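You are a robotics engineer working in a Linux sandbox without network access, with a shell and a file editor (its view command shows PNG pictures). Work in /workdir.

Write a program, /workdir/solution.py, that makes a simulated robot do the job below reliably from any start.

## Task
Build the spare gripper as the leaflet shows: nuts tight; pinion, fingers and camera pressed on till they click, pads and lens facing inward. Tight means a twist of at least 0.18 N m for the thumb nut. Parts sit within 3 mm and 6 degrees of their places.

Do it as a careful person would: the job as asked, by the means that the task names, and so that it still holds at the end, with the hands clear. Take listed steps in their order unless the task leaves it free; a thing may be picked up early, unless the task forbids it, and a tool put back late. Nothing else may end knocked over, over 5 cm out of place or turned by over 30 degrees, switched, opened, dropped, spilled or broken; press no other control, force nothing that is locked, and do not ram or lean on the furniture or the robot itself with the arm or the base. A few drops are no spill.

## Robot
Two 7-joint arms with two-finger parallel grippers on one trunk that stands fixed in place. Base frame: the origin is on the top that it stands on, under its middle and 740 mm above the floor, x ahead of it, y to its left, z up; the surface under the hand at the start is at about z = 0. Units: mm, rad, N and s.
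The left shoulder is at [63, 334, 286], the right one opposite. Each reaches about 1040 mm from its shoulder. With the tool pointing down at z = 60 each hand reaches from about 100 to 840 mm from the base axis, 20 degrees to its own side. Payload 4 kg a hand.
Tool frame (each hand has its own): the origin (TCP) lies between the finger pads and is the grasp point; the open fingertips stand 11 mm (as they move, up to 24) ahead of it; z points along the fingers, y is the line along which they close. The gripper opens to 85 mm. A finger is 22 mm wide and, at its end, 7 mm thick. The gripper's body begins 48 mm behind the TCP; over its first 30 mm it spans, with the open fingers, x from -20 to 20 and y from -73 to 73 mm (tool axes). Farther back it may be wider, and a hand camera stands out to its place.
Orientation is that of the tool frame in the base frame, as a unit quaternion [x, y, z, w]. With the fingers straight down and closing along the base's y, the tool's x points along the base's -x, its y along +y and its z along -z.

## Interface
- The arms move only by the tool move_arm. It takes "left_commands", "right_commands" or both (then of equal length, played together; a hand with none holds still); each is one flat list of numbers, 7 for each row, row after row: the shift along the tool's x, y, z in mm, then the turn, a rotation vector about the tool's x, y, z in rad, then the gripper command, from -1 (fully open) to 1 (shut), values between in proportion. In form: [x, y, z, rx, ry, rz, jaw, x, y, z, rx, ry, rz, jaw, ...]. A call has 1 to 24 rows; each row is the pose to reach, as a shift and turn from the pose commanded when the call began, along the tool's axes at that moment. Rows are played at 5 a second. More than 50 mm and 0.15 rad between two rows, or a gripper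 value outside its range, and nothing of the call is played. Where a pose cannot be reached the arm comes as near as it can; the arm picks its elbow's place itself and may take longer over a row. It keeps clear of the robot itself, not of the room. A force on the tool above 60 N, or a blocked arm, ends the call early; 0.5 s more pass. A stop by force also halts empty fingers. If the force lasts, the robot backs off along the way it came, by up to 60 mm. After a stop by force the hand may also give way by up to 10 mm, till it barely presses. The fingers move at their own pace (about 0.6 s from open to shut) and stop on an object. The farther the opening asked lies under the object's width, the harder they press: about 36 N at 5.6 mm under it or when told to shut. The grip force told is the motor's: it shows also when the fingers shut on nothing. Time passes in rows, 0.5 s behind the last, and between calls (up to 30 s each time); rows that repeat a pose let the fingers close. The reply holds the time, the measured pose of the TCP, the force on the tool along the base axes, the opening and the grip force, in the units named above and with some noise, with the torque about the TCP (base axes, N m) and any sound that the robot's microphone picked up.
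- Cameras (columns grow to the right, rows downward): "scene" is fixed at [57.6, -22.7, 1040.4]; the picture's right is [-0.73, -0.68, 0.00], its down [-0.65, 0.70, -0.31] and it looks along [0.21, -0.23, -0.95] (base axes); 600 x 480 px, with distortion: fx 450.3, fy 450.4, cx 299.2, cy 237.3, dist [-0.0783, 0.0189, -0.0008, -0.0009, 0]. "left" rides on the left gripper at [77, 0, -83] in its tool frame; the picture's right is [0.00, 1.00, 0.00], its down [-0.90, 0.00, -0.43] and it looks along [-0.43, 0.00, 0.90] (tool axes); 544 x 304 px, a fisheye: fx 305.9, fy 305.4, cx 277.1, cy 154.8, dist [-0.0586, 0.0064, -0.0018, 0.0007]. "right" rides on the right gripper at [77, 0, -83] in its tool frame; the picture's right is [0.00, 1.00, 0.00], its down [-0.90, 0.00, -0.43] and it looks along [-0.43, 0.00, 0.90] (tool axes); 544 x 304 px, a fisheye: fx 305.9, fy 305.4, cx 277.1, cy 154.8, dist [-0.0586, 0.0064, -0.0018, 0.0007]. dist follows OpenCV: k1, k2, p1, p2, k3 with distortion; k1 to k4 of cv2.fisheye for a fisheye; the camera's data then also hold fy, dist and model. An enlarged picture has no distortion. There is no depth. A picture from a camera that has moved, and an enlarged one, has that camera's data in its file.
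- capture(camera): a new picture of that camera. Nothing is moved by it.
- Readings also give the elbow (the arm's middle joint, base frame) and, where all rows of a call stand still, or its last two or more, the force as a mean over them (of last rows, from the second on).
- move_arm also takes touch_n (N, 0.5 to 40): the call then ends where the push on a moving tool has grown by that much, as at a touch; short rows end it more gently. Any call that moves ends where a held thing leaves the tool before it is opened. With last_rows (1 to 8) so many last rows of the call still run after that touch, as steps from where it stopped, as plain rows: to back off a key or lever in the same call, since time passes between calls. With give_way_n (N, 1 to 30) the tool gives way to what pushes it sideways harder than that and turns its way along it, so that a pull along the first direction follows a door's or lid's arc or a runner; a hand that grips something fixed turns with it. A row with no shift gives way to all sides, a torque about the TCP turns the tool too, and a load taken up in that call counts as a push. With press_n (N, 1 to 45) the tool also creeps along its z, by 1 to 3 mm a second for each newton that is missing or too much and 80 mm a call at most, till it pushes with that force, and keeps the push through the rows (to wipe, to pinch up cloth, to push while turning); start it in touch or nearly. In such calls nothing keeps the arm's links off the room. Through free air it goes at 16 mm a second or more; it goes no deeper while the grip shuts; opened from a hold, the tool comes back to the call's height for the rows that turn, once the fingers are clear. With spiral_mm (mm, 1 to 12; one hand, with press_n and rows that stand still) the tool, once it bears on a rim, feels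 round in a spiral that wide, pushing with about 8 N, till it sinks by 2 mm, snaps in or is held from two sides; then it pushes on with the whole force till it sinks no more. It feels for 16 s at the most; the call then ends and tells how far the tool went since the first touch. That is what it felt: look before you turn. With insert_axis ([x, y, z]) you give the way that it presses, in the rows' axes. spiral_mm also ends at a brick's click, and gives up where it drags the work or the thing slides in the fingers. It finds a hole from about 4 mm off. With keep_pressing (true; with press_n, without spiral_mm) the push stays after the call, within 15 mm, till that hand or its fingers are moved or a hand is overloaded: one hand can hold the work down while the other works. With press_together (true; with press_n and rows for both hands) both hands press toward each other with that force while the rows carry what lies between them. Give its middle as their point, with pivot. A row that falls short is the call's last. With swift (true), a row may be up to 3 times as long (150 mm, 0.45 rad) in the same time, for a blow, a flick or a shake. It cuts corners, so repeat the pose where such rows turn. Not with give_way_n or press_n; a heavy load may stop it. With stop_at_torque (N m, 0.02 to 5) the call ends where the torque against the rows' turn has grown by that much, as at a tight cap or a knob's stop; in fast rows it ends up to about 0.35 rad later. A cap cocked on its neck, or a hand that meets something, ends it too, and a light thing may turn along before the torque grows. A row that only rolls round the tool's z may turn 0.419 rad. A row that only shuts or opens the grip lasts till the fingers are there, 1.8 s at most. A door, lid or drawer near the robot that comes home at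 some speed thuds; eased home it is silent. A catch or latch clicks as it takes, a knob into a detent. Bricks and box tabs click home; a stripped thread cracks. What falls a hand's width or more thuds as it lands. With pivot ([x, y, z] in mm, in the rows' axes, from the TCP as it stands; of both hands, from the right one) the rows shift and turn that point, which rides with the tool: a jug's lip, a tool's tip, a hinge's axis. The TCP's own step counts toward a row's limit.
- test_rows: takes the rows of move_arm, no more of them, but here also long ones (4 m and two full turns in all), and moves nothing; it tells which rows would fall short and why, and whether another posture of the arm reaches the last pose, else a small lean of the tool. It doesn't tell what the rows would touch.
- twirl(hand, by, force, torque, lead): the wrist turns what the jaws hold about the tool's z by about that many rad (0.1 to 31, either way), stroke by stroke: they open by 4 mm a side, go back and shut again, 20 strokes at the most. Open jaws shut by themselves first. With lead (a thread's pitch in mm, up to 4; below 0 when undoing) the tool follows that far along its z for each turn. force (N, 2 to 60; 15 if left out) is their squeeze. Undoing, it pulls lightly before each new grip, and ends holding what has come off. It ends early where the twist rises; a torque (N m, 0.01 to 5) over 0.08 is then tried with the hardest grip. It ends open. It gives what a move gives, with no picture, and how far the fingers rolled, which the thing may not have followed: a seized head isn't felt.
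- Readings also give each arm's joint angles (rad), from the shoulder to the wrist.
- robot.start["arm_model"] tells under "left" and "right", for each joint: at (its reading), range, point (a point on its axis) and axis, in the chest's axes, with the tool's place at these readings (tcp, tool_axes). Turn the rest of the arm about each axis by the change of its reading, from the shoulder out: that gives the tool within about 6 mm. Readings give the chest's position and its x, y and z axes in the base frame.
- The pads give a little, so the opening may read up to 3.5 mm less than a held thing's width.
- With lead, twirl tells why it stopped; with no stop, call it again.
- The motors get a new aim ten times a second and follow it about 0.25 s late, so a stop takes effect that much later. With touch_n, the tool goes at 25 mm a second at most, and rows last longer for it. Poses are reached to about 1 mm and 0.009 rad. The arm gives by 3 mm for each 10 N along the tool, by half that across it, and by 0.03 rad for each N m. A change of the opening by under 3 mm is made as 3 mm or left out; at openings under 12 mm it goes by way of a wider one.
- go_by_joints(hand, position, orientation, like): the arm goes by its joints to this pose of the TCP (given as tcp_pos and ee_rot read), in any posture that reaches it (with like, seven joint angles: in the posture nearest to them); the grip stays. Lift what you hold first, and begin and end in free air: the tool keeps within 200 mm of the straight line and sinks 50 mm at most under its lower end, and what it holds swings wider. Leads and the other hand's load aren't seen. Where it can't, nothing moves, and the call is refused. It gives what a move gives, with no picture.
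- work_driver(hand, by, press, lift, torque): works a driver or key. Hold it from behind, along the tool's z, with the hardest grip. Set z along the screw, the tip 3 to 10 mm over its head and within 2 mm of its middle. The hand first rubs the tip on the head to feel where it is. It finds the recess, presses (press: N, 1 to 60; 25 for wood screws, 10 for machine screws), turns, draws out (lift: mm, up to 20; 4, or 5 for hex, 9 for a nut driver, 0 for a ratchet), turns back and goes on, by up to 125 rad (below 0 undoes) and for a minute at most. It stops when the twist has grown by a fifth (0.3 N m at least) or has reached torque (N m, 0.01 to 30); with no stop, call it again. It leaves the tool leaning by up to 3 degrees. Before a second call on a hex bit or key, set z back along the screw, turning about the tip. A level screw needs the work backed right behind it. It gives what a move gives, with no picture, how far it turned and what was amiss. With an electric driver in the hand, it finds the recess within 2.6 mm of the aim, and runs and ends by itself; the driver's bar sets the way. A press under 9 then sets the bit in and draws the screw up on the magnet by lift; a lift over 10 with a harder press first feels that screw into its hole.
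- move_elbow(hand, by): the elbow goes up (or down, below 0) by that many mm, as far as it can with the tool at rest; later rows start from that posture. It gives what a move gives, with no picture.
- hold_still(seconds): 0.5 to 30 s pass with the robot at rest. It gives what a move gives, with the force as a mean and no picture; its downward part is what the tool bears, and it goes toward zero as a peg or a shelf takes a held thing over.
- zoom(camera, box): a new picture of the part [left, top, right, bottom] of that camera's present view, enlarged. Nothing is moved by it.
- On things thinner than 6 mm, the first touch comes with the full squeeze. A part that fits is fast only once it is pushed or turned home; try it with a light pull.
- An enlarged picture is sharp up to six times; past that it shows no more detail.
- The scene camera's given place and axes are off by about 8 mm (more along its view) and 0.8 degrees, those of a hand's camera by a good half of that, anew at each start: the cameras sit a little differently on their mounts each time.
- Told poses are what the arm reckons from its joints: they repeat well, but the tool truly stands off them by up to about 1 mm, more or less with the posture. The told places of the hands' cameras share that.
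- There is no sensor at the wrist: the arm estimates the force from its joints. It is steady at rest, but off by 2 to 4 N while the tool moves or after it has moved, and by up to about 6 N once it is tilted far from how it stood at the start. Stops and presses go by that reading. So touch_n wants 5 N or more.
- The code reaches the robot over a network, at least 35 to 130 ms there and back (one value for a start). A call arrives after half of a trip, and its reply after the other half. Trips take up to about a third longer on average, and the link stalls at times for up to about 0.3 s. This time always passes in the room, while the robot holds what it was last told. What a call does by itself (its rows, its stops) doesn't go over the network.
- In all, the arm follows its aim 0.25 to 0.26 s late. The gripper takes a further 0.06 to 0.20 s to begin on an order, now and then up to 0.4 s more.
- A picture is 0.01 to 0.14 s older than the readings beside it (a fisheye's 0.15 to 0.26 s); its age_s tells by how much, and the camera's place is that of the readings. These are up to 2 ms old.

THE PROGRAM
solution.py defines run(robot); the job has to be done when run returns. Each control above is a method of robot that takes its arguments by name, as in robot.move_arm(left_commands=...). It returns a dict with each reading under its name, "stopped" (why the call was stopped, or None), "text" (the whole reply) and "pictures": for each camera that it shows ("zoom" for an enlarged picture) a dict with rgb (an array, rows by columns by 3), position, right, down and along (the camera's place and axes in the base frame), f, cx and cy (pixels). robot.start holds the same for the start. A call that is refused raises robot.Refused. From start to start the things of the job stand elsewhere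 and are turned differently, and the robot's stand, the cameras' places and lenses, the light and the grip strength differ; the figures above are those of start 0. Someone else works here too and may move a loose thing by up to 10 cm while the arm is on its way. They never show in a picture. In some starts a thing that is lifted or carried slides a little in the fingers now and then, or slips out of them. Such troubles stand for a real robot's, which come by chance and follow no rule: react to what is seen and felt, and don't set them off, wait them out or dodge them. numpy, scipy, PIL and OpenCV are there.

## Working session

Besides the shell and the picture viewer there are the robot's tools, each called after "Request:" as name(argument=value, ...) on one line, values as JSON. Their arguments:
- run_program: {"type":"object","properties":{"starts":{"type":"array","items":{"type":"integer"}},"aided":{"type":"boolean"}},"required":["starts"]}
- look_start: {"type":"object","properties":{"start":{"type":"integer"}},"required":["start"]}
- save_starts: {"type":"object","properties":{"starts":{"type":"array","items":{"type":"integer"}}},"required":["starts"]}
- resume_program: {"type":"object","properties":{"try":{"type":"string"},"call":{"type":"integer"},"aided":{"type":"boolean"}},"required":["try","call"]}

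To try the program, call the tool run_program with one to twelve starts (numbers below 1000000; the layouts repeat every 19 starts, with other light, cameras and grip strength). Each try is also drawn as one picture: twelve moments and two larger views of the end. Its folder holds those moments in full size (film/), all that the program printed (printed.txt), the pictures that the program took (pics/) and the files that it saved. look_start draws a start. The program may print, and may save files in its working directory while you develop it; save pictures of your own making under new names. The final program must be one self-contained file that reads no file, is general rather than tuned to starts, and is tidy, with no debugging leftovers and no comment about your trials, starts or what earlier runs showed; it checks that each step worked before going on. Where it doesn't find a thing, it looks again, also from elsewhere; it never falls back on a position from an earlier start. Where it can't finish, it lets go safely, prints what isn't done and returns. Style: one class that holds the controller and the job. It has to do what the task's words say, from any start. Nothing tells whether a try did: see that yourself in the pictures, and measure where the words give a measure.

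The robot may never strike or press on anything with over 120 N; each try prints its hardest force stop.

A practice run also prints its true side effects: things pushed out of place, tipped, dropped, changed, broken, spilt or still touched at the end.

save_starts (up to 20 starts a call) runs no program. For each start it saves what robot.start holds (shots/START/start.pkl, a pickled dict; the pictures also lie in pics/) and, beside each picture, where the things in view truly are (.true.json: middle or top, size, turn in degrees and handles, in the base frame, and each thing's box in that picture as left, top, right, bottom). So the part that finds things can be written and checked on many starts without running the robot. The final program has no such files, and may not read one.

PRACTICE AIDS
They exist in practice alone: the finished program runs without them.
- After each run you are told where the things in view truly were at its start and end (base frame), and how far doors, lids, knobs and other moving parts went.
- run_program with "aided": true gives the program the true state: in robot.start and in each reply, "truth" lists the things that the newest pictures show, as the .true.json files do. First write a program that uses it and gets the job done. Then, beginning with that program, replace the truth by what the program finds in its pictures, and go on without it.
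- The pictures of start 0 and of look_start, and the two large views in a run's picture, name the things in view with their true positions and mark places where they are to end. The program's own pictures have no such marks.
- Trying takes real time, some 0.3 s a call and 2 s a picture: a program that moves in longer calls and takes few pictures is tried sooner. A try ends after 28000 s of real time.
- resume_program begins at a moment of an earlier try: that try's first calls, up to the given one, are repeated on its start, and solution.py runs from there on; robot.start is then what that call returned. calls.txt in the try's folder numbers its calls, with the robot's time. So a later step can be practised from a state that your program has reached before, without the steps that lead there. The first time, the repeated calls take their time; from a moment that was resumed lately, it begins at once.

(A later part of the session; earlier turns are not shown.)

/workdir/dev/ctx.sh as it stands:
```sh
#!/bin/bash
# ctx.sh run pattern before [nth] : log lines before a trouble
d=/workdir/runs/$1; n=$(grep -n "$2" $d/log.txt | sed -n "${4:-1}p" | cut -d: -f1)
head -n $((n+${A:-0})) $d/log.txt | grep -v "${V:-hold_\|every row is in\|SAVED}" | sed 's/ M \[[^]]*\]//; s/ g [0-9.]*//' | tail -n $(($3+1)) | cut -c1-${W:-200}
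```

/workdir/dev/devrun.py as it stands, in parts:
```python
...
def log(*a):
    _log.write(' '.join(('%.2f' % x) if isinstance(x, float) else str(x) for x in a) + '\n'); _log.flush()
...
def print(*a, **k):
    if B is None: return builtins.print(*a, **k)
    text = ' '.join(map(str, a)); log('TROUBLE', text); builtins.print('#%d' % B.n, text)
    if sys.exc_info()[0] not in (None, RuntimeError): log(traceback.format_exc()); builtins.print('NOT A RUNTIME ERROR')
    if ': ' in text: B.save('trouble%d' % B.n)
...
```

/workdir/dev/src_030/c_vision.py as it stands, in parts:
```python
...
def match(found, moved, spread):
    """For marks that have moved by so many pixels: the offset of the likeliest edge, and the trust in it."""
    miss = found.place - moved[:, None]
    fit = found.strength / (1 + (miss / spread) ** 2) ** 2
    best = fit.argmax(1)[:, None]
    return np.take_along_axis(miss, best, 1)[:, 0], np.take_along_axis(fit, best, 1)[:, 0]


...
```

Request:
run_program(starts=[95,96,97,98,99,100,101,102,103,104,105,106], aided=true)

```text
start 95: the program ran to its end; ended at 1371 s after 752 calls; force stops 0; side effects: none; picture: runs/030_start95/film.png
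truly, at the start (base frame, mm): servo motor middle [138.0, -155.0, 26.0], turned -90.0 degrees; toothed rack middle [440.0, -404.0, 16.0], turned -98.0 degrees; toothed rack middle [387.0, -90.0, 20.0], turned 56.0 degrees; slotted cover middle [337.0, -360.0, 21.0], turned -90.0 degrees; camera bracket middle [257.0, -410.0, 47.0], turned -90.0 degrees; thumb nut middle [101.0, 81.0, 8.0], turned -44.0 degrees; gripper finger middle [191.0, -482.0, 13.0], turned -150.0 degrees; thumb nut middle [69.0, -137.0, 8.0], turned -160.0 degrees; gripper finger middle [265.0, -324.0, 16.0], turned 143.0 degrees; brass pinion middle [378.0, 61.0, 9.0], turned 134.0 degrees; wrist camera middle [424.0, -261.0, 15.0], turned -161.0 degrees; gripper leaflet middle [586.0, -92.0, 133.0], turned -97.0 degrees; gripper housing middle [249.0, -170.0, 47.0], turned -90.0 degrees; small peg board middle [262.0, 191.0, 79.0], turned 180.0 degrees
truly, at the end (base frame, mm): servo motor middle [237.0, -170.0, 47.0], turned -90.0 degrees; toothed rack middle [245.0, -169.0, 78.0], turned 90.0 degrees; slotted cover middle [238.0, -170.0, 75.0], turned -90.0 degrees; camera bracket middle [297.0, -170.0, 59.0], turned -90.0 degrees; thumb nut middle [237.0, -96.0, 85.0], turned -62.0 degrees; gripper finger middle [237.0, -137.0, 112.0], turned -90.0 degrees; thumb nut middle [237.0, -244.0, 85.0], turned -176.0 degrees; gripper finger middle [237.0, -203.0, 112.0], turned 89.0 degrees; wrist camera middle [295.0, -170.0, 101.0], turned -90.0 degrees; stand foot middle [246.0, 450.0, 21.0], turned -90.0 degrees; small peg board middle [262.0, 191.0, 79.0], turned 180.0 degrees; hexagon plug middle [301.0, 298.0, 18.0], turned -90.0 degrees; hexagon plug middle [301.0, 238.0, 18.0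], turned -90.0 degrees; hexagon plug middle [211.0, 298.0, 18.0], turned -90.0 degrees
#752 The gripper is built.

start 96: the program ran to its end; ended at 1299 s after 754 calls; force stops 0; side effects: none; picture: runs/030_start96/film.png
truly, at the start (base frame, mm): servo motor middle [459.0, 106.0, 23.0], turned 30.0 degrees; toothed rack middle [406.0, -91.0, 20.0], turned -168.0 degrees; toothed rack middle [153.0, 181.0, 22.0], turned 135.0 degrees; slotted cover middle [337.0, -260.0, 21.0], turned -90.0 degrees; camera bracket middle [257.0, -310.0, 47.0], turned -90.0 degrees; thumb nut middle [418.0, 213.0, 8.0], turned -100.0 degrees; gripper finger middle [127.0, -128.0, 10.0], turned 131.0 degrees; thumb nut middle [275.0, 229.0, 8.0], turned -124.0 degrees; gripper finger middle [470.0, -200.0, 10.0], turned -169.0 degrees; brass pinion middle [363.0, 92.0, 11.0], turned 161.0 degrees; wrist camera middle [261.0, -240.0, 21.0], turned -129.0 degrees; gripper leaflet middle [650.0, -180.0, 133.0], turned -98.0 degrees; gripper housing middle [249.0, -70.0, 47.0], turned -90.0 degrees; small peg board middle [262.0, 291.0, 79.0], turned 180.0 degrees
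truly, at the end (base frame, mm): servo motor middle [237.0, -70.0, 47.0], turned 90.0 degrees; toothed rack middle [229.0, -70.0, 78.0], turned -90.0 degrees; toothed rack middle [246.0, -70.0, 78.0], turned 90.0 degrees; slotted cover middle [237.0, -70.0, 75.0], turned -90.0 degrees; camera bracket middle [297.0, -70.0, 59.0], turned -90.0 degrees; thumb nut middle [237.0, -144.0, 85.0], turned -120.0 degrees; gripper finger middle [237.0, -36.0, 112.0], turned -90.0 degrees; thumb nut middle [237.0, 4.0, 85.0], turned -151.0 degrees; gripper finger middle [237.0, -104.0, 112.0], turned 90.0 degrees; wrist camera middle [295.0, -70.0, 101.0], turned -90.0 degrees; small peg board middle [262.0, 291.0, 79.0], turned 180.0 degrees; stand foot middle [246.0, 550.0, 21.0], turned -90.0 degrees; hexagon plug middle [211.0, 398.0, 18.0], turned -90.0 degrees; hexagon plug middle [301.0, 398.0, 18.0], turned -90.0 degrees; hexagon plug middle [211.0, 338.0, 18.0], turned -90.0 degrees; hexagon plug middle [301.0, 338.0, 18.0], turned -90.0 degrees
#754 The gripper is built.

start 97: the program ran to its end; ended at 1337 s after 763 calls; force stops 0; side effects: none; picture: runs/030_start97/film.png
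truly, at the start (base frame, mm): servo motor middle [100.0, -232.0, 23.0], turned 147.0 degrees; toothed rack middle [316.0, 107.0, 16.0], turned 91.0 degrees; toothed rack middle [218.0, 174.0, 16.0], turned -96.0 degrees; slotted cover middle [422.0, -158.0, 21.0], turned -45.0 degrees; camera bracket middle [401.0, -250.0, 47.0], turned -45.0 degrees; thumb nut middle [150.0, -182.0, 8.0], turned 61.0 degrees; gripper finger middle [322.0, -285.0, 16.0], turned -3.0 degrees; thumb nut middle [10.0, 146.0, 8.0], turned -11.0 degrees; gripper finger middle [465.0, -85.0, 10.0], turned 176.0 degrees; brass pinion middle [289.0, 19.0, 11.0], turned -20.0 degrees; wrist camera middle [506.0, -276.0, 15.0], turned 175.0 degrees; gripper leaflet middle [474.0, 189.0, 133.0], turned -49.0 degrees; gripper housing middle [226.0, -85.0, 47.0], turned -45.0 degrees
truly, at the end (base frame, mm): servo motor middle [217.0, -94.0, 47.0], turned 135.0 degrees; toothed rack middle [210.0, -99.0, 78.0], turned -45.0 degrees; toothed rack middle [224.0, -89.0, 78.0], turned 136.0 degrees; slotted cover middle [217.0, -93.0, 75.0], turned -45.0 degrees; camera bracket middle [259.0, -51.0, 59.0], turned -45.0 degrees; thumb nut middle [269.0, -146.0, 85.0], turned 16.0 degrees; gripper finger middle [193.0, -69.0, 112.0], turned -45.0 degrees; thumb nut middle [165.0, -42.0, 85.0], turned -48.0 degrees; gripper finger middle [242.0, -118.0, 112.0], turned 136.0 degrees; wrist camera middle [258.0, -53.0, 101.0], turned -45.0 degrees; stand leaflet middle [100.0, 665.0, 133.0], turned -45.0 degrees
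#763 The gripper is built.

start 98: the program ran to its end; ended at 2355 s after 1171 calls; force stops 0; side effects: g nut0 on the floor; picture: runs/030_start98/film.png
truly, at the start (base frame, mm): servo motor middle [403.0, -278.0, 23.0], turned 96.0 degrees; toothed rack middle [-26.0, -158.0, 16.0], turned -25.0 degrees; toothed rack middle [360.0, -471.0, 19.0], turned -27.0 degrees; slotted cover middle [287.0, -610.0, 21.0], turned -90.0 degrees; camera bracket middle [207.0, -660.0, 47.0], turned -90.0 degrees; thumb nut middle [-29.0, -322.0, 8.0], turned -178.0 degrees; gripper finger middle [282.0, -732.0, 10.0], turned -133.0 degrees; thumb nut middle [262.0, -240.0, 14.0], turned 172.0 degrees; gripper finger middle [306.0, -342.0, 16.0], turned -121.0 degrees; brass pinion middle [332.0, -402.0, 8.0], turned 150.0 degrees; wrist camera middle [433.0, -608.0, 15.0], turned 49.0 degrees; gripper housing middle [199.0, -420.0, 47.0], turned -90.0 degrees; small peg board middle [212.0, -59.0, 79.0], turned 180.0 degrees; stand leaflet middle [641.0, 200.0, 133.0], turned -90.0 degrees; hexagon plug middle [251.0, -12.0, 18.0], turned -90.0 degrees; hexagon plug middle [251.0, 48.0, 18.0], turned -90.0 degrees
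truly, at the end (base frame, mm): servo motor middle [187.0, -420.0, 47.0], turned 90.0 degrees; toothed rack middle [179.0, -420.0, 78.0], turned -90.0 degrees; toothed rack middle [195.0, -419.0, 78.0], turned 90.0 degrees; slotted cover middle [188.0, -420.0, 75.0], turned -90.0 degrees; camera bracket middle [207.0, -660.0, 47.0], turned -90.0 degrees; thumb nut middle [-660.0, -702.0, -727.0], turned 37.0 degrees; gripper finger middle [282.0, -732.0, 10.0], turned -133.0 degrees; thumb nut middle [187.0, -494.0, 85.0], turned 123.0 degrees; gripper finger middle [306.0, -342.0, 16.0], turned -121.0 degrees; wrist camera middle [433.0, -608.0, 15.0], turned 49.0 degrees; stand foot middle [196.0, 200.0, 21.0], turned -90.0 degrees
#181 first rack: the rack did not come up with the hand
#489 second nut: the left arm was stopped on its way: stopped (left hand): the held thing left the tool; the commanded pose is now the measured one
#580 second nut: no nut was found
#692 second nut: no nut was found
#794 second nut: no nut was found
#886 second nut: no nut was found
#982 second nut: no nut was found
#1070 second nut: no nut was found
#1163 second nut: no nut was found
#1171 Not done: second nut, first finger, second finger, bracket, camera

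start 99: the program ran to its end; ended at 1371 s after 779 calls; force stops 0; side effects: none; picture: runs/030_start99/film.png
truly, at the start (base frame, mm): servo motor middle [405.0, 196.0, 15.0], turned 104.0 degrees; toothed rack middle [167.0, 113.0, 20.0], turned 28.0 degrees; toothed rack middle [457.0, -151.0, 16.0], turned 137.0 degrees; slotted cover middle [326.0, -270.0, 21.0], turned -91.0 degrees; camera bracket middle [257.0, -310.0, 47.0], turned -90.0 degrees; thumb nut middle [469.0, 84.0, 8.0], turned -121.0 degrees; gripper finger middle [359.0, -52.0, 16.0], turned -57.0 degrees; thumb nut middle [143.0, 223.0, 8.0], turned 28.0 degrees; gripper finger middle [162.0, 27.0, 16.0], turned 137.0 degrees; brass pinion middle [305.0, 211.0, 11.0], turned -178.0 degrees; wrist camera middle [99.0, -96.0, 15.0], turned -26.0 degrees; gripper leaflet middle [669.0, -88.0, 133.0], turned -92.0 degrees; small peg board middle [262.0, 291.0, 79.0], turned 180.0 degrees; gripper housing middle [249.0, -70.0, 47.0], turned -90.0 degrees
truly, at the end (base frame, mm): servo motor middle [237.0, -70.0, 47.0], turned 90.0 degrees; toothed rack middle [229.0, -70.0, 78.0], turned -91.0 degrees; slotted cover middle [237.0, -71.0, 75.0], turned -90.0 degrees; camera bracket middle [297.0, -70.0, 59.0], turned -90.0 degrees; thumb nut middle [237.0, 4.0, 85.0], turned -148.0 degrees; gripper finger middle [237.0, -37.0, 112.0], turned -90.0 degrees; thumb nut middle [237.0, -144.0, 85.0], turned 3.0 degrees; gripper finger middle [237.0, -103.0, 112.0], turned 90.0 degrees; wrist camera middle [295.0, -70.0, 101.0], turned -90.0 degrees; small peg board middle [262.0, 291.0, 79.0], turned 180.0 degrees; stand foot middle [246.0, 550.0, 21.0],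 turned -90.0 degrees; hexagon plug middle [211.0, 398.0, 18.0], turned -90.0 degrees; hexagon plug middle [301.0, 398.0, 18.0], turned -90.0 degrees; hexagon plug middle [211.0, 338.0, 18.0], turned -90.0 degrees; hexagon plug middle [301.0, 338.0, 18.0], turned -90.0 degrees
#299 first nut: the left arm was stopped on its way: stopped (left hand): the held thing left the tool; the commanded pose is now the measured one
#779 The gripper is built.

start 100: the program ran to its end; ended at 1459 s after 801 calls; force stops 0; side effects: none; picture: runs/030_start100/film.png
truly, at the start (base frame, mm): servo motor middle [225.0, -158.0, 29.0], turned -106.0 degrees; toothed rack middle [381.0, -181.0, 16.0], turned -80.0 degrees; toothed rack middle [359.0, -470.0, 17.0], turned -45.0 degrees; slotted cover middle [267.0, -669.0, 21.0], turned -98.0 degrees; camera bracket middle [207.0, -710.0, 47.0], turned -90.0 degrees; thumb nut middle [378.0, -322.0, 8.0], turned -86.0 degrees; gripper finger middle [-4.0, -667.0, 10.0], turned -7.0 degrees; thumb nut middle [22.0, -503.0, 8.0], turned -150.0 degrees; gripper finger middle [172.0, -303.0, 16.0], turned 154.0 degrees; brass pinion middle [59.0, -413.0, 5.0], turned -27.0 degrees; wrist camera middle [376.0, -590.0, 15.0], turned -91.0 degrees; stand leaflet middle [641.0, 150.0, 133.0], turned -90.0 degrees; small peg board middle [212.0, -109.0, 79.0], turned 180.0 degrees; hexagon plug middle [251.0, -2.0, 18.0], turned -90.0 degrees; hexagon plug middle [251.0, -62.0, 18.0], turned -90.0 degrees; gripper housing middle [199.0, -470.0, 47.0], turned -90.0 degrees
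truly, at the end (base frame, mm): servo motor middle [187.0, -469.0, 47.0], turned 90.0 degrees; toothed rack middle [195.0, -469.0, 78.0], turned 90.0 degrees; toothed rack middle [179.0, -470.0, 78.0], turned -90.0 degrees; slotted cover middle [187.0, -470.0, 75.0], turned -90.0 degrees; camera bracket middle [247.0, -470.0, 59.0], turned -90.0 degrees; thumb nut middle [187.0, -396.0, 85.0], turned -117.0 degrees; gripper finger middle [188.0, -437.0, 112.0], turned -89.0 degrees; thumb nut middle [187.0, -544.0, 85.0], turned 180.0 degrees; gripper finger middle [187.0, -503.0, 112.0], turned 90.0 degrees; brass pinion middle [187.0, -469.0, 67.0], turned -18.0 degrees; wrist camera middle [245.0, -470.0, 101.0], turned -90.0 degrees; stand upright middle [215.0, 363.0, 13.0], turned -90.0 degrees; stand upright middle [210.0, 304.0, 13.0], turned -90.0 degrees
#801 The gripper is built.

start 101: the program ran to its end; ended at 1298 s after 750 calls; force stops 0; side effects: none; picture: runs/030_start101/film.png
truly, at the start (base frame, mm): servo motor middle [98.0, -124.0, 27.0], turned -4.0 degrees; toothed rack middle [404.0, 22.0, 16.0], turned -5.0 degrees; toothed rack middle [25.0, -214.0, 16.0], turned 98.0 degrees; slotted cover middle [423.0, -176.0, 21.0], turned -45.0 degrees; camera bracket middle [401.0, -250.0, 47.0], turned -45.0 degrees; thumb nut middle [252.0, 126.0, 8.0], turned 52.0 degrees; gripper finger middle [379.0, -372.0, 14.0], turned 6.0 degrees; thumb nut middle [113.0, -3.0, 14.0], turned -54.0 degrees; gripper finger middle [304.0, 0.0, 16.0], turned 68.0 degrees; brass pinion middle [102.0, 136.0, 11.0], turned -158.0 degrees; wrist camera middle [256.0, -294.0, 15.0], turned -159.0 degrees; gripper leaflet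 middle [599.0, 92.0, 133.0], turned -34.0 degrees; gripper housing middle [226.0, -85.0, 47.0], turned -45.0 degrees
truly, at the end (base frame, mm): servo motor middle [217.0, -94.0, 47.0], turned -45.0 degrees; toothed rack middle [211.0, -100.0, 78.0], turned -45.0 degrees; slotted cover middle [217.0, -95.0, 75.0], turned -45.0 degrees; camera bracket middle [260.0, -52.0, 59.0], turned -45.0 degrees; thumb nut middle [165.0, -42.0, 85.0], turned 20.0 degrees; gripper finger middle [241.0, -118.0, 112.0], turned 135.0 degrees; thumb nut middle [269.0, -146.0, 85.0], turned -72.0 degrees; gripper finger middle [193.0, -70.0, 112.0], turned -45.0 degrees; wrist camera middle [258.0, -54.0, 101.0], turned -45.0 degrees; stand leaflet middle [99.0, 665.0, 133.0], turned -45.0 degrees
#198 second rack: the jaws did not close on the rack as planned
#750 The gripper is built.

start 102: the program ran to its end; ended at 1432 s after 768 calls; force stops 0; side effects: none; picture: runs/030_start102/film.png
truly, at the start (base frame, mm): servo motor middle [317.0, -442.0, 29.0], turned 40.0 degrees; toothed rack middle [364.0, -247.0, 16.0], turned 148.0 degrees; toothed rack middle [225.0, -258.0, 22.0], turned -118.0 degrees; slotted cover middle [284.0, -625.0, 21.0], turned -89.0 degrees; camera bracket middle [207.0, -660.0, 47.0], turned -90.0 degrees; thumb nut middle [107.0, -229.0, 14.0], turned 151.0 degrees; gripper finger middle [3.0, -472.0, 10.0], turned 2.0 degrees; thumb nut middle [429.0, -118.0, 8.0], turned 94.0 degrees; gripper finger middle [370.0, -585.0, 10.0], turned 126.0 degrees; brass pinion middle [378.0, -450.0, 5.0], turned -160.0 degrees; wrist camera middle [195.0, -776.0, 15.0], turned -124.0 degrees; gripper leaflet middle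 [535.0, -546.0, 133.0], turned -84.0 degrees; small peg board middle [212.0, -59.0, 79.0], turned 180.0 degrees; stand leaflet middle [641.0, 200.0, 133.0], turned -90.0 degrees; hexagon plug middle [251.0, -12.0, 18.0], turned -90.0 degrees; hexagon plug middle [251.0, 48.0, 18.0], turned -90.0 degrees
truly, at the end (base frame, mm): servo motor middle [187.0, -419.0, 47.0], turned -90.0 degrees; toothed rack middle [179.0, -418.0, 78.0], turned -90.0 degrees; toothed rack middle [196.0, -420.0, 78.0], turned 90.0 degrees; slotted cover middle [187.0, -419.0, 75.0], turned -91.0 degrees; camera bracket middle [247.0, -420.0, 59.0], turned -90.0 degrees; thumb nut middle [187.0, -346.0, 85.0], turned 119.0 degrees; gripper finger middle [187.0, -385.0, 112.0], turned -90.0 degrees; thumb nut middle [187.0, -494.0, 85.0], turned 63.0 degrees; gripper finger middle [187.0, -453.0, 112.0], turned 90.0 degrees; wrist camera middle [245.0, -420.0, 101.0], turned -90.0 degrees; stand gusset middle [262.0, 465.0, 59.0], turned -90.0 degrees; stand upright middle [210.0, 354.0, 13.0], turned -90.0 degrees; stand upright middle [215.0, 413.0, 13.0], turned -90.0 degrees; stand gusset middle [152.0, 465.0, 59.0], turned -90.0 degrees; stand foot middle [196.0, 200.0, 21.0], turned -90.0 degrees
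#69 motor: the motor did not come up with the hand
#768 The gripper is built.

start 103: the program ran to its end; ended at 1326 s after 742 calls; force stops 0; side effects: none; picture: runs/030_start103/film.png
truly, at the start (base frame, mm): servo motor middle [436.0, 28.0, 23.0], turned 92.0 degrees; toothed rack middle [411.0, -234.0, 16.0], turned -66.0 degrees; toothed rack middle [350.0, -46.0, 22.0], turned 88.0 degrees; slotted cover middle [324.0, -274.0, 21.0], turned -91.0 degrees; camera bracket middle [257.0, -310.0, 47.0], turned -90.0 degrees; thumb nut middle [412.0, -47.0, 8.0], turned -117.0 degrees; gripper finger middle [67.0, -213.0, 10.0], turned 167.0 degrees; thumb nut middle [143.0, 57.0, 11.0], turned 125.0 degrees; gripper finger middle [41.0, -109.0, 10.0], turned -24.0 degrees; brass pinion middle [175.0, 223.0, 10.0], turned -5.0 degrees; wrist camera middle [121.0, -162.0, 15.0], turned -64.0 degrees; gripper leaflet middle [594.0, 23.0, 133.0], turned -98.0 degrees; gripper housing middle [249.0, -70.0, 47.0], turned -90.0 degrees
truly, at the end (base frame, mm): servo motor middle [237.0, -69.0, 47.0], turned 90.0 degrees; toothed rack middle [229.0, -69.0, 78.0], turned -90.0 degrees; slotted cover middle [237.0, -71.0, 75.0], turned -90.0 degrees; camera bracket middle [297.0, -70.0, 59.0], turned -90.0 degrees; thumb nut middle [237.0, 4.0, 85.0], turned -148.0 degrees; gripper finger middle [237.0, -35.0, 112.0], turned -90.0 degrees; thumb nut middle [237.0, -144.0, 85.0], turned 122.0 degrees; gripper finger middle [237.0, -102.0, 112.0], turned 90.0 degrees; wrist camera middle [295.0, -70.0, 101.0], turned -90.0 degrees; small peg board middle [262.0, 291.0, 79.0], turned 180.0 degrees; stand foot middle [246.0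, 550.0, 21.0], turned -90.0 degrees; hexagon plug middle [211.0, 398.0, 18.0], turned -90.0 degrees; hexagon plug middle [301.0, 398.0, 18.0], turned -90.0 degrees; hexagon plug middle [211.0, 338.0, 18.0], turned -90.0 degrees; hexagon plug middle [301.0, 338.0, 18.0], turned -90.0 degrees
#742 The gripper is built.

start 104: the program ran to its end; ended at 1387 s after 760 calls; force stops 0; side effects: none; picture: runs/030_start104/film.png
truly, at the start (base frame, mm): servo motor middle [256.0, 198.0, 23.0], turned -152.0 degrees; toothed rack middle [457.0, 13.0, 16.0], turned -40.0 degrees; toothed rack middle [155.0, 206.0, 19.0], turned 106.0 degrees; slotted cover middle [422.0, -158.0, 21.0], turned -45.0 degrees; camera bracket middle [401.0, -250.0, 47.0], turned -45.0 degrees; thumb nut middle [91.0, -161.0, 8.0], turned -52.0 degrees; gripper finger middle [339.0, 47.0, 10.0], turned -113.0 degrees; thumb nut middle [98.0, 38.0, 14.0], turned 46.0 degrees; gripper finger middle [545.0, -97.0, 10.0], turned 50.0 degrees; brass pinion middle [-28.0, 87.0, 8.0], turned -69.0 degrees; wrist camera middle [527.0, -279.0, 15.0], turned -48.0 degrees; gripper leaflet middle [476.0, 211.0, 133.0], turned -41.0 degrees; gripper housing middle [226.0, -85.0, 47.0], turned -45.0 degrees
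truly, at the end (base frame, mm): servo motor middle [218.0, -94.0, 47.0], turned 135.0 degrees; toothed rack middle [211.0, -100.0, 78.0], turned -45.0 degrees; toothed rack middle [223.0, -88.0, 78.0], turned 135.0 degrees; slotted cover middle [217.0, -94.0, 75.0], turned -45.0 degrees; camera bracket middle [259.0, -52.0, 59.0], turned -45.0 degrees; thumb nut middle [165.0, -42.0, 85.0], turned -78.0 degrees; gripper finger middle [241.0, -117.0, 112.0], turned 135.0 degrees; thumb nut middle [269.0, -146.0, 85.0], turned 12.0 degrees; gripper finger middle [193.0, -70.0, 112.0], turned -45.0 degrees; wrist camera middle [257.0, -53.0, 101.0], turned -45.0 degrees; stand leaflet middle [100.0, 665.0, 133.0], turned -45.0 degrees
#699 camera: the jaws did not close on the camera as planned
#760 The gripper is built.

start 105: the program ran to its end; ended at 1457 s after 831 calls; force stops 0; side effects: none; picture: runs/030_start105/film.png
truly, at the start (base frame, mm): servo motor middle [256.0, 54.0, 23.0], turned -147.0 degrees; toothed rack middle [24.0, -101.0, 21.0], turned 37.0 degrees; toothed rack middle [133.0, 122.0, 22.0], turned 51.0 degrees; slotted cover middle [434.0, -236.0, 21.0], turned -45.0 degrees; camera bracket middle [401.0, -320.0, 47.0], turned -45.0 degrees; thumb nut middle [-32.0, -197.0, 8.0], turned -104.0 degrees; gripper finger middle [200.0, -263.0, 16.0], turned 4.0 degrees; thumb nut middle [62.0, -242.0, 8.0], turned -139.0 degrees; gripper finger middle [361.0, -367.0, 16.0], turned 89.0 degrees; brass pinion middle [-66.0, -58.0, 5.0], turned 69.0 degrees; wrist camera middle [309.0, -98.0, 21.0], turned -84.0 degrees; gripper leaflet middle [445.0, 88.0, 133.0], turned -42.0 degrees; gripper housing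 middle [226.0, -156.0, 47.0], turned -45.0 degrees
truly, at the end (base frame, mm): servo motor middle [217.0, -165.0, 47.0], turned 135.0 degrees; toothed rack middle [212.0, -170.0, 78.0], turned -45.0 degrees; toothed rack middle [222.0, -158.0, 78.0], turned 135.0 degrees; slotted cover middle [218.0, -165.0, 75.0], turned -45.0 degrees; camera bracket middle [259.0, -122.0, 59.0], turned -45.0 degrees; thumb nut middle [165.0, -112.0, 85.0], turned -130.0 degrees; gripper finger middle [240.0, -187.0, 112.0], turned 135.0 degrees; thumb nut middle [269.0, -217.0, 85.0], turned -129.0 degrees; gripper finger middle [194.0, -141.0, 112.0], turned -45.0 degrees; wrist camera middle [258.0, -124.0, 101.0], turned -45.0 degrees; stand leaflet middle [100.0, 594.0, 133.0], turned -45.0 degrees
#831 The gripper is built.

start 106: the program ran to its end; ended at 1610 s after 889 calls; force stops 0; side effects: none; picture: runs/030_start106/film.png
truly, at the start (base frame, mm): servo motor middle [172.0, -207.0, 27.0], turned -147.0 degrees; toothed rack middle [10.0, -216.0, 16.0], turned 132.0 degrees; toothed rack middle [271.0, -222.0, 20.0], turned -173.0 degrees; slotted cover middle [287.0, -710.0, 21.0], turned -90.0 degrees; camera bracket middle [207.0, -760.0, 47.0], turned -90.0 degrees; thumb nut middle [43.0, -435.0, 8.0], turned 123.0 degrees; gripper finger middle [31.0, -557.0, 10.0], turned -90.0 degrees; thumb nut middle [-32.0, -459.0, 8.0], turned 100.0 degrees; gripper finger middle [321.0, -551.0, 15.0], turned 95.0 degrees; brass pinion middle [387.0, -425.0, 5.0], turned 113.0 degrees; wrist camera middle [334.0, -480.0, 19.0], turned 130.0 degrees; gripper housing middle [199.0, -520.0, 47.0], turned -90.0 degrees; stand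 leaflet middle [641.0, 100.0, 133.0], turned -90.0 degrees; small peg board middle [212.0, -159.0, 79.0], turned 180.0 degrees; hexagon plug middle [251.0, -52.0, 18.0], turned -90.0 degrees; hexagon plug middle [251.0, -112.0, 18.0], turned -90.0 degrees
truly, at the end (base frame, mm): servo motor middle [187.0, -520.0, 47.0], turned -90.0 degrees; toothed rack middle [179.0, -519.0, 78.0], turned -90.0 degrees; toothed rack middle [195.0, -519.0, 78.0], turned 90.0 degrees; slotted cover middle [187.0, -520.0, 75.0], turned -90.0 degrees; camera bracket middle [247.0, -520.0, 59.0], turned -90.0 degrees; thumb nut middle [187.0, -594.0, 85.0], turned 87.0 degrees; gripper finger middle [187.0, -485.0, 112.0], turned -91.0 degrees; thumb nut middle [187.0, -446.0, 85.0], turned 116.0 degrees; gripper finger middle [187.0, -552.0, 112.0], turned 89.0 degrees; brass pinion middle [187.0, -520.0, 67.0], turned 100.0 degrees; wrist camera middle [245.0, -520.0, 101.0], turned -90.0 degrees; stand gusset middle [262.0, 365.0, 59.0], turned -90.0 degrees; stand gusset middle [152.0, 365.0, 59.0], turned -90.0 degrees; stand upright middle [215.0, 313.0, 13.0], turned -90.0 degrees; stand upright middle [210.0, 254.0, 13.0], turned -90.0 degrees
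#560 second nut: move_arm was refused: row 1 steps farther than a row can; nothing moved
#690 second finger: the right arm was stopped on its way: stopped (right hand): the held thing left the tool; the commanded pose is now the measured one
#751 second finger: the finger has slid too far in the jaws
#889 The gripper is built.
```

```bash
cd /workdir; A=3 dev/ctx.sh 030_start98 "TROUBLE second nut" 22 | cut -c1-190; echo; dev/ctx.sh 030_start106 "TROUBLE second nut" 16 | cut -c1-230; echo;  dev/ctx.sh 030_start106 "TROUBLE second finger: the finger has" 16 | cut -c1-170; grep -h "left the tool" runs/030_*/log.txt | grep "^  #" | cut -c1-75
```

```text
LOCATED nut [ -97.28 -216.33    8.63] tilt 0 TRUE [ 0.3 -0.3 -0. ] tilt 0
plan 5.14 left leans 14.85 15.02 w 25.20 gc 0.00 hov 72 to [-74.09   0.    83.  ] cpu 1.80
  #472 854.20 go_by r  [-238.61 -144.24  155.1 ] lean 23 F [-0.1, -1.3, 0.6] w 85.20 [ 1.78  0.22  0.16  2.32 -0.04  1.02 -1.73] 
  #473 857.80 go_by r  [-50.77 123.54 308.55] lean 8 F [1.1, -0.7, -0.7] w 85.20 [ 0.68 -0.09  0.65  1.94  0.17  1.37 -1.12] 
  #474 861.20 go_by r  [ 171.03 -276.93  420.07] lean 0 F [1.3, -0.4, -1.7] w 85.20 [-0.39 -0.39  1.19  1.55  0.36  1.73 -0.49] 
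  #475 865.30 go_by l  [-366.74  -89.56  367.  ] lean 12 F [1.3, -0.6, 0.8] w 85.20 [ 0.97  0.18 -0.79  1.55  0.33  1.43  0.48] 
  #476 867.50 go_by l  [-189.53 -418.47  329.95] lean 22 F [0.8, -0.9, 0.0] w 85.20 [ 1.49  0.72 -1.06  1.15  0.64  1.2   0.95] 
  #477 869.20 go_by l  [-141.54 -348.72  159.98] lean 9 F [1.2, -0.9, 0.7] w 85.20 [ 1.71  0.95 -0.68  1.01  0.72  1.3   1.07] 
  #478 870.70 go_by l  [-105.12 -251.46   91.42] lean 15 F [2.0, 0.6, 1.5] w 85.20 [ 1.71  1.09 -0.48  0.86  0.69  1.35  1.21] 
  #479 871.80 move_ l  [-105.22 -251.56   91.62] lean 15 F [2.1, 0.7, 1.2] w 37.50  
  #481 872.80 move_ l  [-102.46 -240.16   75.41] lean 15 F [1.4, 0.7, 0.9] w 37.50  
fit 105 nut share 0.94 len 137 change [ 0.71 -0.08 -0.02 -0.02  0.04 -0.12]
  #483 873.70 move_ l  [-102.46 -240.26   75.31] lean 15 F [1.5, 0.8, 0.8] w 37.50  
  #484 876.90 move_ l {'touch_n': 10} [ -98.35 -219.56   26.  ] lean 15 F [0.3, -1.2, 1.2] w 37.50  
  #485 878.00 move_ l  [ -97.55 -220.36   26.4 ] lean 15 F [1.7, -0.7, 2.0] w 25.20  
  #486 879.40 move_ l {'touch_n': 18} [ -98.33 -220.06   46.7 ] lean 15 F [0.0, -1.4, 1.1] w 25.20  
  #487 880.90 move_ l  [-105.02 -252.06   91.92] lean 15 F [0.6, -1.5, -0.7] w 25.20  
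load 106 True share 0.83 [-0.19  0.03 -0.38  0.67 -0.04 -0.12] TRUE [-0.  -0.3 -0.3] tilt 1
  #489 883.00 go_by l  [-190.17 -338.33  152.12] lean 2 F [0.1, -1.1, 0.9] w 0.00 [ 1.59  0.91 -0.74  1.16  0.58  1.25  1.41] heard: thud, thud | stopped (left hand): the held thing left the
STOPPED 489 go_by_joints stopped (left hand): the held thing left the tool; the commanded pose is now the measured one
SWING left [1.59, 0.909, -0.742, 1.159, 0.585, 1.25, 1.41] [1.579, 0.902, -0.767, 1.174, 0.578, 1.245, 1.431] [-0.393, -0.386, 1.185, 1.555, 0.36, 1.73, -0.487]
TROUBLE second nut: the left arm was stopped on its way: stopped (left hand): the held thing left the tool; the commanded pose is now the measured one
  #491 885.30 move_ l  [-189.87 -337.93  151.82] lean 2 F [0.2, -1.0, 0.5] w 24.90  

  #545 1037.20 move_ r  [-77.7    7.77 105.78] lean 24 F [1.3, -1.2, 2.5] w 26.00  
  #546 1041.60 move_ r {'stop_at_torque': 0.35} [-65.01  -0.94 105.28] lean 24 F [-1.6, -3.2, -0.7] w 26.00  
  #547 1042.50 move_ r {'stop_at_torque': 0.35} [-66.01  -2.24 105.48] lean 24 F [0.5, -2.8, -0.5] w 26.00  
  #548 1043.60 move_ r {'stop_at_torque': 0.35} [-67.41  -3.04 105.48] lean 24 F [4.2, -0.9, -1.8] w 25.60  
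  #549 1045.00 move_ r  [-67.11  -4.44 105.18] lean 24 F [-0.3, 0.3, -2.0] w 32.40  
  #550 1049.50 move_ r  [-78.8    7.88 105.68] lean 24 F [-0.7, 0.8, 1.3] w 32.40  
  #551 1050.50 move_ r  [-77.6    7.67 105.58] lean 24 F [-0.6, -0.4, 2.3] w 25.60  
  #552 1051.80 move_ r {'stop_at_torque': 0.35} [-75.8    9.37 105.48] lean 24 F [-1.1, 1.0, 1.0] w 25.20  stopped in row 3 (right hand): the torque grew by the amount asked; the commanded pose is now
  #553 1053.30 move_ r  [-76.2    9.57 105.38] lean 24 F [-0.3, 1.3, 0.7] w 32.40  
  #554 1054.30 move_ r  [-78.8    7.48 105.88] lean 24 F [0.7, 0.3, 1.5] w 32.40  
  #555 1055.30 move_ r  [-77.8    7.87 105.98] lean 24 F [0.9, -2.1, 2.2] w 26.00  
  #556 1060.50 move_ r {'stop_at_torque': 0.35} [-67.01  -0.54 105.48] lean 24 F [1.0, 2.2, -0.2] w 26.00  
  #557 1061.50 move_ r {'stop_at_torque': 0.35} [-66.01  -2.14 105.38] lean 24 F [1.1, -0.8, -0.4] w 25.20  
  #558 1062.50 move_ r {'stop_at_torque': 0.35} [-67.41  -2.74 105.38] lean 24 F [2.7, 0.6, -2.1] w 26.00  
  #559 1063.70 move_ r  [-66.71  -3.24 105.38] lean 24 F [-0.7, 0.3, -2.7] w 31.60  
  #560 move_arm was refused: row 1 steps farther than a row can; nothing moved
TROUBLE second nut: move_arm was refused: row 1 steps farther than a row can; nothing moved

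  #734 1387.80 move_ r  [ 219.47 -224.19   77.33] lean 58 F [-0.1, 0.2, 4.3] w 34.00  
fit 144 finger share 0.78 len 127 change [ 0.03 -0.22  0.98 -0.56 -0.01  0.01]
  #736 1388.70 move_ r  [ 219.97 -223.38   77.73] lean 58 F [-0.2, -0.2, 4.5] w 34.00  
  #737 1391.70 move_ r {'touch_n': 10} [ 219.67 -223.6    22.23] lean 58 F [0.6, 1.5, 3.6] w 34.00  
  #738 1392.90 move_ r  [ 219.77 -223.5    22.53] lean 58 F [0.6, 1.5, 4.0] w 22.00  
  #739 1394.50 move_ r {'touch_n': 18} [ 219.47 -223.29   42.63] lean 58 F [0.8, 0.9, 3.2] w 22.00  
  #740 1396.20 move_ r  [ 219.27 -224.28   97.33] lean 59 F [-0.3, 1.7, 3.3] w 22.40  
load 145 True share 0.88 [-1.38 -0.04 -0.93 -0.48  2.38  0.12] TRUE [-10.2   0.2 -23.4] tilt 132
  #742 1400.20 go_by r  [463.63  -5.09 148.78] lean 45 F [-0.7, 0.2, 0.0] w 22.00 [-1.25  0.68 -0.02  1.79 -1.4  -0.35  0.11] 
  #743 go_by_joints was refused: it found no way there; nothing moved
  #744 1402.50 go_by r  [449.86 103.7  203.45] lean 45 F [0.1, -1.9, -2.3] w 22.00 [-1.24  0.58  0.02  1.74 -1.09  0.09  0.03] 
  #745 1404.50 go_by r  [369.71 137.48 231.14] lean 36 F [-0.1, -0.4, -2.4] w 22.00 [-1.25  0.48  0.05  1.69 -0.7   0.53 -0.14] 
  #746 1407.50 go_by r  [ 43.62  -0.44 162.88] lean 30 F [0.2, 0.3, -0.8] w 22.00 [-1.23  0.47  0.04  1.92 -0.17  1.26 -0.21] 
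fit 146 housing share 0.89 len 537 change [-0.26  0.5   0.42  0.   -0.02 -0.14]
fit 147 rack share 0.88 len 79 change [ 0.5   0.41  0.    0.    0.   -0.06]
load 148 True share 0.85 [-10.32  -0.11  10.97   0.3   43.6   -0.07] TRUE [-0.2 -2.2  0.6] tilt 46
TROUBLE second finger: the finger has slid too far in the jaws
  #69 112.90 move_ r  [ 17.4  136.49 105.18] lean 22 F [-0.3, 0.9, -1.0] M 
  #690 1295.80 go_by r  [392.52 -63.31 119.19] lean 43 F [-1.9, -0.3, -2.6]
  #181 303.80 move_ r  [ 24.22 157.68 121.4 ] lean 25 F [-0.3, 0.3, -3.7] M
  #489 883.00 go_by l  [-190.17 -338.33  152.12] lean 2 F [0.1, -1.1, 0.9] 
  #299 487.30 go_by l  [-154.36  232.1   102.05] lean 0 F [-1.3, 1.3, -0.4]
```

```bash
cd /workdir; cat > dev/s_carry.py <<'EOF'
import re,glob,sys,numpy as np
R=[]
for f in sorted(sum([glob.glob('/workdir/runs/%s_*/log.txt'%n) for n in sys.argv[1:]],[])):
    L=open(f).read().split('\n'); cur=None; step=''
    for i,l in enumerate(L):
        if l.startswith('====='): step=l[6:].rsplit(' ',1)[0]
        m=re.match(r'  #(\d+) ([\d.]+) (\w+) (\w) (?:\{.*?\})? *\[(.*?)\]',l)
        if m: p=np.array([float(x) for x in m[5].split()])
        if 'left the tool' in l and m:
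            nx=next((x for x in L[i:] if x.startswith('LOCATED')),None)
            q=np.array([float(x) for x in re.search(r'\[(.*?)\]',nx)[1].split()]) if nx else p*np.nan
            print('drop',f.split('/')[-2],step,p.round(),'->',q.round(),'%.0f'%np.linalg.norm((q-p)[:2]))
        if l.startswith('load') and cur is None and 'move_' in L[i-1]: cur=[p]
        elif cur is not None and m and m[3]=='go_by': cur.append(p)
        elif cur is not None and (l.startswith(('load','TROUBLE'))):
            R.append((f.split('/')[-2],step,np.array(cur))); cur=None
print(len(R),'carries; with vias',sum(len(c)>2 for _,_,c in R))
for r,s,c in R:
    e=c[[0,-1]]
    out=(min(e[:,1].min(),-170)-c[:,1].min(), c[:,1].max()-max(e[:,1].max(),230), min(e[:,0].min(),-300)-c[:,0].min(), c[:,2].max()-max(e[:,2].max(),200))
    if max(out)>30: print(r,s,np.round(out),c[0].round())
print(np.percentile([c[0,1] for _,_,c in R],[0,5,25,50]))
EOF
python dev/s_carry.py 022 023 024 025 026 027 028 029 030
```

```text
drop 022_start12 second finger [-55. 111. 162.] -> [-119.  105.   14.] 64
drop 022_start12 bracket [ -41. -149.  137.] -> [ -16. -181.    4.] 40
drop 022_start12 bracket [ -16. -195.  100.] -> [ -14. -174.    5.] 21
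drop 022_start12 bracket [-180.  -54.   46.] -> [-179.  -41.   10.] 13
drop 022_start7 pinion [ 36. 195.  42.] -> [ 32. 184.   6.] 11
drop 022_start8 pinion [-292.  -57.   47.] -> [-293.  -62.   10.] 6
drop 025_start17 motor [-46. 188. 118.] -> [-50. 201.  24.] 14
drop 025_start17 first nut [-209.  130.  236.] -> [-163.   80.   14.] 67
drop 025_start43 bracket [240.  19. 129.] -> [252.  20.  54.] 12
drop 025_start49 first rack [-95.  66. 183.] -> [-298.   84.   21.] 204
drop 027_start63 second finger [190. -17. 148.] -> [ 237. -121.    8.] 115
drop 027_start68 first finger [ 290. -231.  107.] -> [ 31. 134.  16.] 448
drop 029_start79 pinion [-11. 152.  49.] -> [-17. 153.   6.] 6
drop 029_start79 first finger [ 28. 197. 107.] -> [313.  97.  12.] 302
drop 029_start79 second finger [367. -55. 106.] -> [368. -49.   8.] 7
drop 029_start79 second finger [273. 140. 112.] -> [232. 212.  12.] 82
drop 030_start102 motor [ 17. 136. 105.] -> [ 23. 132.  30.] 7
drop 030_start106 second finger [393. -63. 119.] -> [520.  54.  12.] 173
drop 030_start98 first rack [ 24. 158. 121.] -> [-262. -213.   17.] 469
drop 030_start98 second nut [-190. -338.  152.] -> [nan nan nan] nan
drop 030_start99 first nut [-154.  232.  102.] -> [-293.  -93.    9.] 354
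621 carries; with vias 248
022_start12 second finger [-132.   30. -157.  110.] [328. -38. 102.]
022_start12 second finger [ -29.  -33. -143.  227.] [-157.  180.  123.]
022_start6 first rack [   0.  -27. -247.   31.] [ -53. -208.  105.]
022_start6 second finger [ -98.   62. -119.   75.] [312. -72. 107.]
022_start6 second finger [-170.  -81. -100.   59.] [-200.   77.  119.]
022_start6 camera [ -55. -169. -299.   81.] [ 171. -115.  110.]
022_start7 second nut [ -96. -120. -104.   33.] [-196.  -74.  111.]
022_start8 second nut [ -71. -182. -165.   37.] [-135.  -99.  108.]
022_start8 second finger [-24. 176. -85. 290.] [-200. -137.   99.]
025_start14 first finger [-185.   60. -265.   39.] [ 18. 179. 100.]
025_start17 first nut [   0. -100.   37.   34.] [-266. -173.   96.]
025_start17 first finger [-277.  112.  -99.   93.] [-23. 107. 107.]
025_start17 second finger [-350.  218. -224.  194.] [178. 214. 100.]
025_start17 camera [ -98. -169. -300.   31.] [150. -72. 111.]
025_start18 first finger [ 295. -216. -139.  126.] [-161. -238.  100.]
025_start43 motor [-170. -179.    0.   65.] [-305.   36.  215.]
025_start48 pinion [  0. -49. -38. 153.] [-262. -177.  112.]
025_start48 first finger [ -37. -196. -139.  225.] [227. -60. 110.]
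025_start48 first finger [  36. -239.   96.  241.] [-161. -147.  102.]
025_start48 second finger [ -51.   95. -365.  181.] [  79. -101.   96.]
025_start49 first rack [  93. -164.   80.   55.] [-281. -167.  111.]
025_start49 first rack [ -62.   81. -282.  110.] [-18. 239. 111.]
027_start57 motor [  -0. -230. -286.   51.] [ -14. -170.  278.]
027_start57 first finger [-146.   44.  280.   78.] [-220.   29.  104.]
027_start58 second finger [-350.   22.  -48.  147.] [140. 234.  99.]
027_start59 first finger [-111.   43. -311.   48.] [204. -59. 103.]
027_start60 second finger [ 108. -298. -630.  -46.] [339. -68. 101.]
027_start61 motor [-344.   42.  -32.  -12.] [-268.  174.  100.]
027_start61 first finger [ 323. -100.  217.  396.] [-26. 130. 109.]
027_start63 cover [-170. -143. -300.   86.] [204.  87.  88.]
027_start68 first rack [  33. -189.   50.   64.] [-281. -168.  113.]
027_start68 first finger [ 136. -216. -265.   -5.] [  36. -155.  100.]
027_start69 second finger [-136.   52. -114.  112.] [329. -34. 100.]
027_start70 cover [-170. -129. -299.   59.] [190. 101.  89.]
027_start73 first finger [ -70.   16. -305.  114.] [  47. -100.  104.]
027_start73 second finger [-134.   71. -230.  314.] [184. -36. 108.]
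029_start65 camera [ -56. -106. -300.   62.] [  90. -114.  105.]
029_start67 first nut [ -43. -225. -213.   73.] [ -87. -127.  112.]
029_start67 first finger [-149.   58. -266.   -3.] [381. -21. 100.]
029_start71 first finger [ -43.  -51. -300.   40.] [  65. -127.  101.]
029_start71 second finger [-133.  -21. -332.   65.] [326. -37.  82.]
029_start71 camera [-156.  -46. -301.   88.] [178. -14. 111.]
029_start74 first nut [  0.  40.  27. 179.] [-266. -175.   96.]
029_start74 second finger [-351.   87. -295.   24.] [181. 211. 102.]
029_start75 first finger [  66. -337. -150.    5.] [ -81. -152.  101.]
029_start75 bracket [-191. -169. -300.  102.] [240.  21. 126.]
029_start75 camera [ -29. -149. -284.   53.] [ 114. -141.   94.]
029_start78 first finger [-111.   45. -310.   25.] [204. -59. 103.]
029_start78 second finger [-299.   68. -332.  142.] [176. 173. 104.]
029_start79 second rack [  84. -231.  -14.   67.] [-286. -246.  115.]
029_start79 first nut [284. -54. -42. 173.] [-107. -251.   92.]
029_start79 second finger [ -21.  214. -628.   36.] [366. -57. 100.]
029_start87 first rack [ 375. -220.   48.  322.] [-281. -167.  111.]
029_start87 first finger [  -6. -216. -266.   50.] [  36. -154.  100.]
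030_start100 second finger [  33.   38. -136.    1.] [-164.  -16.  109.]
030_start103 first finger [  0. -60. -62.  93.] [ 149. -172.  101.]
030_start104 second finger [-339.   73. -297.  -63.] [ -3. 190. 101.]
030_start105 cover [-152. -127. -300.   61.] [203. 103.  88.]
030_start105 first finger [ -20.  -95. -139.  106.] [-161. -150.  104.]
030_start105 second finger [ -57.   13. -366.   35.] [  90. -113.  116.]
030_start105 camera [-230.  -38. -237.   36.] [ 19. 114. 112.]
030_start106 first rack [ 214. -140.  120.   63.] [-281. -167.  111.]
030_start106 first finger [  52. -356. -336.  -80.] [  36. -150.  100.]
030_start106 second finger [   0.  -93. -344.   31.] [ 219. -224.   97.]
030_start95 first finger [-184.  204. -135.  382.] [363. 199. 100.]
030_start95 second finger [   0. -166. -274.   64.] [169.  16. 109.]
030_start95 second finger [  -7.  -19. -281.  183.] [ -19. -163.  100.]
030_start96 cover [-170. -129. -300.   55.] [191. 101.  87.]
030_start96 first finger [-184.   30. -142.  -35.] [ -1. 178. 100.]
030_start96 second finger [-282.   52. -132.   44.] [142. 235. 101.]
030_start97 first finger [-112.   42. -310.   14.] [205. -58. 104.]
030_start99 motor [-343.   86.  -32.  -53.] [-268.  174.  100.]
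030_start99 cover [-170. -141. -300.   70.] [199.  89.  88.]
030_start99 camera [ -34.  -97. -299.  120.] [  23. -136.  105.]
[-275.72 -192.6   -90.76   77.46]
```

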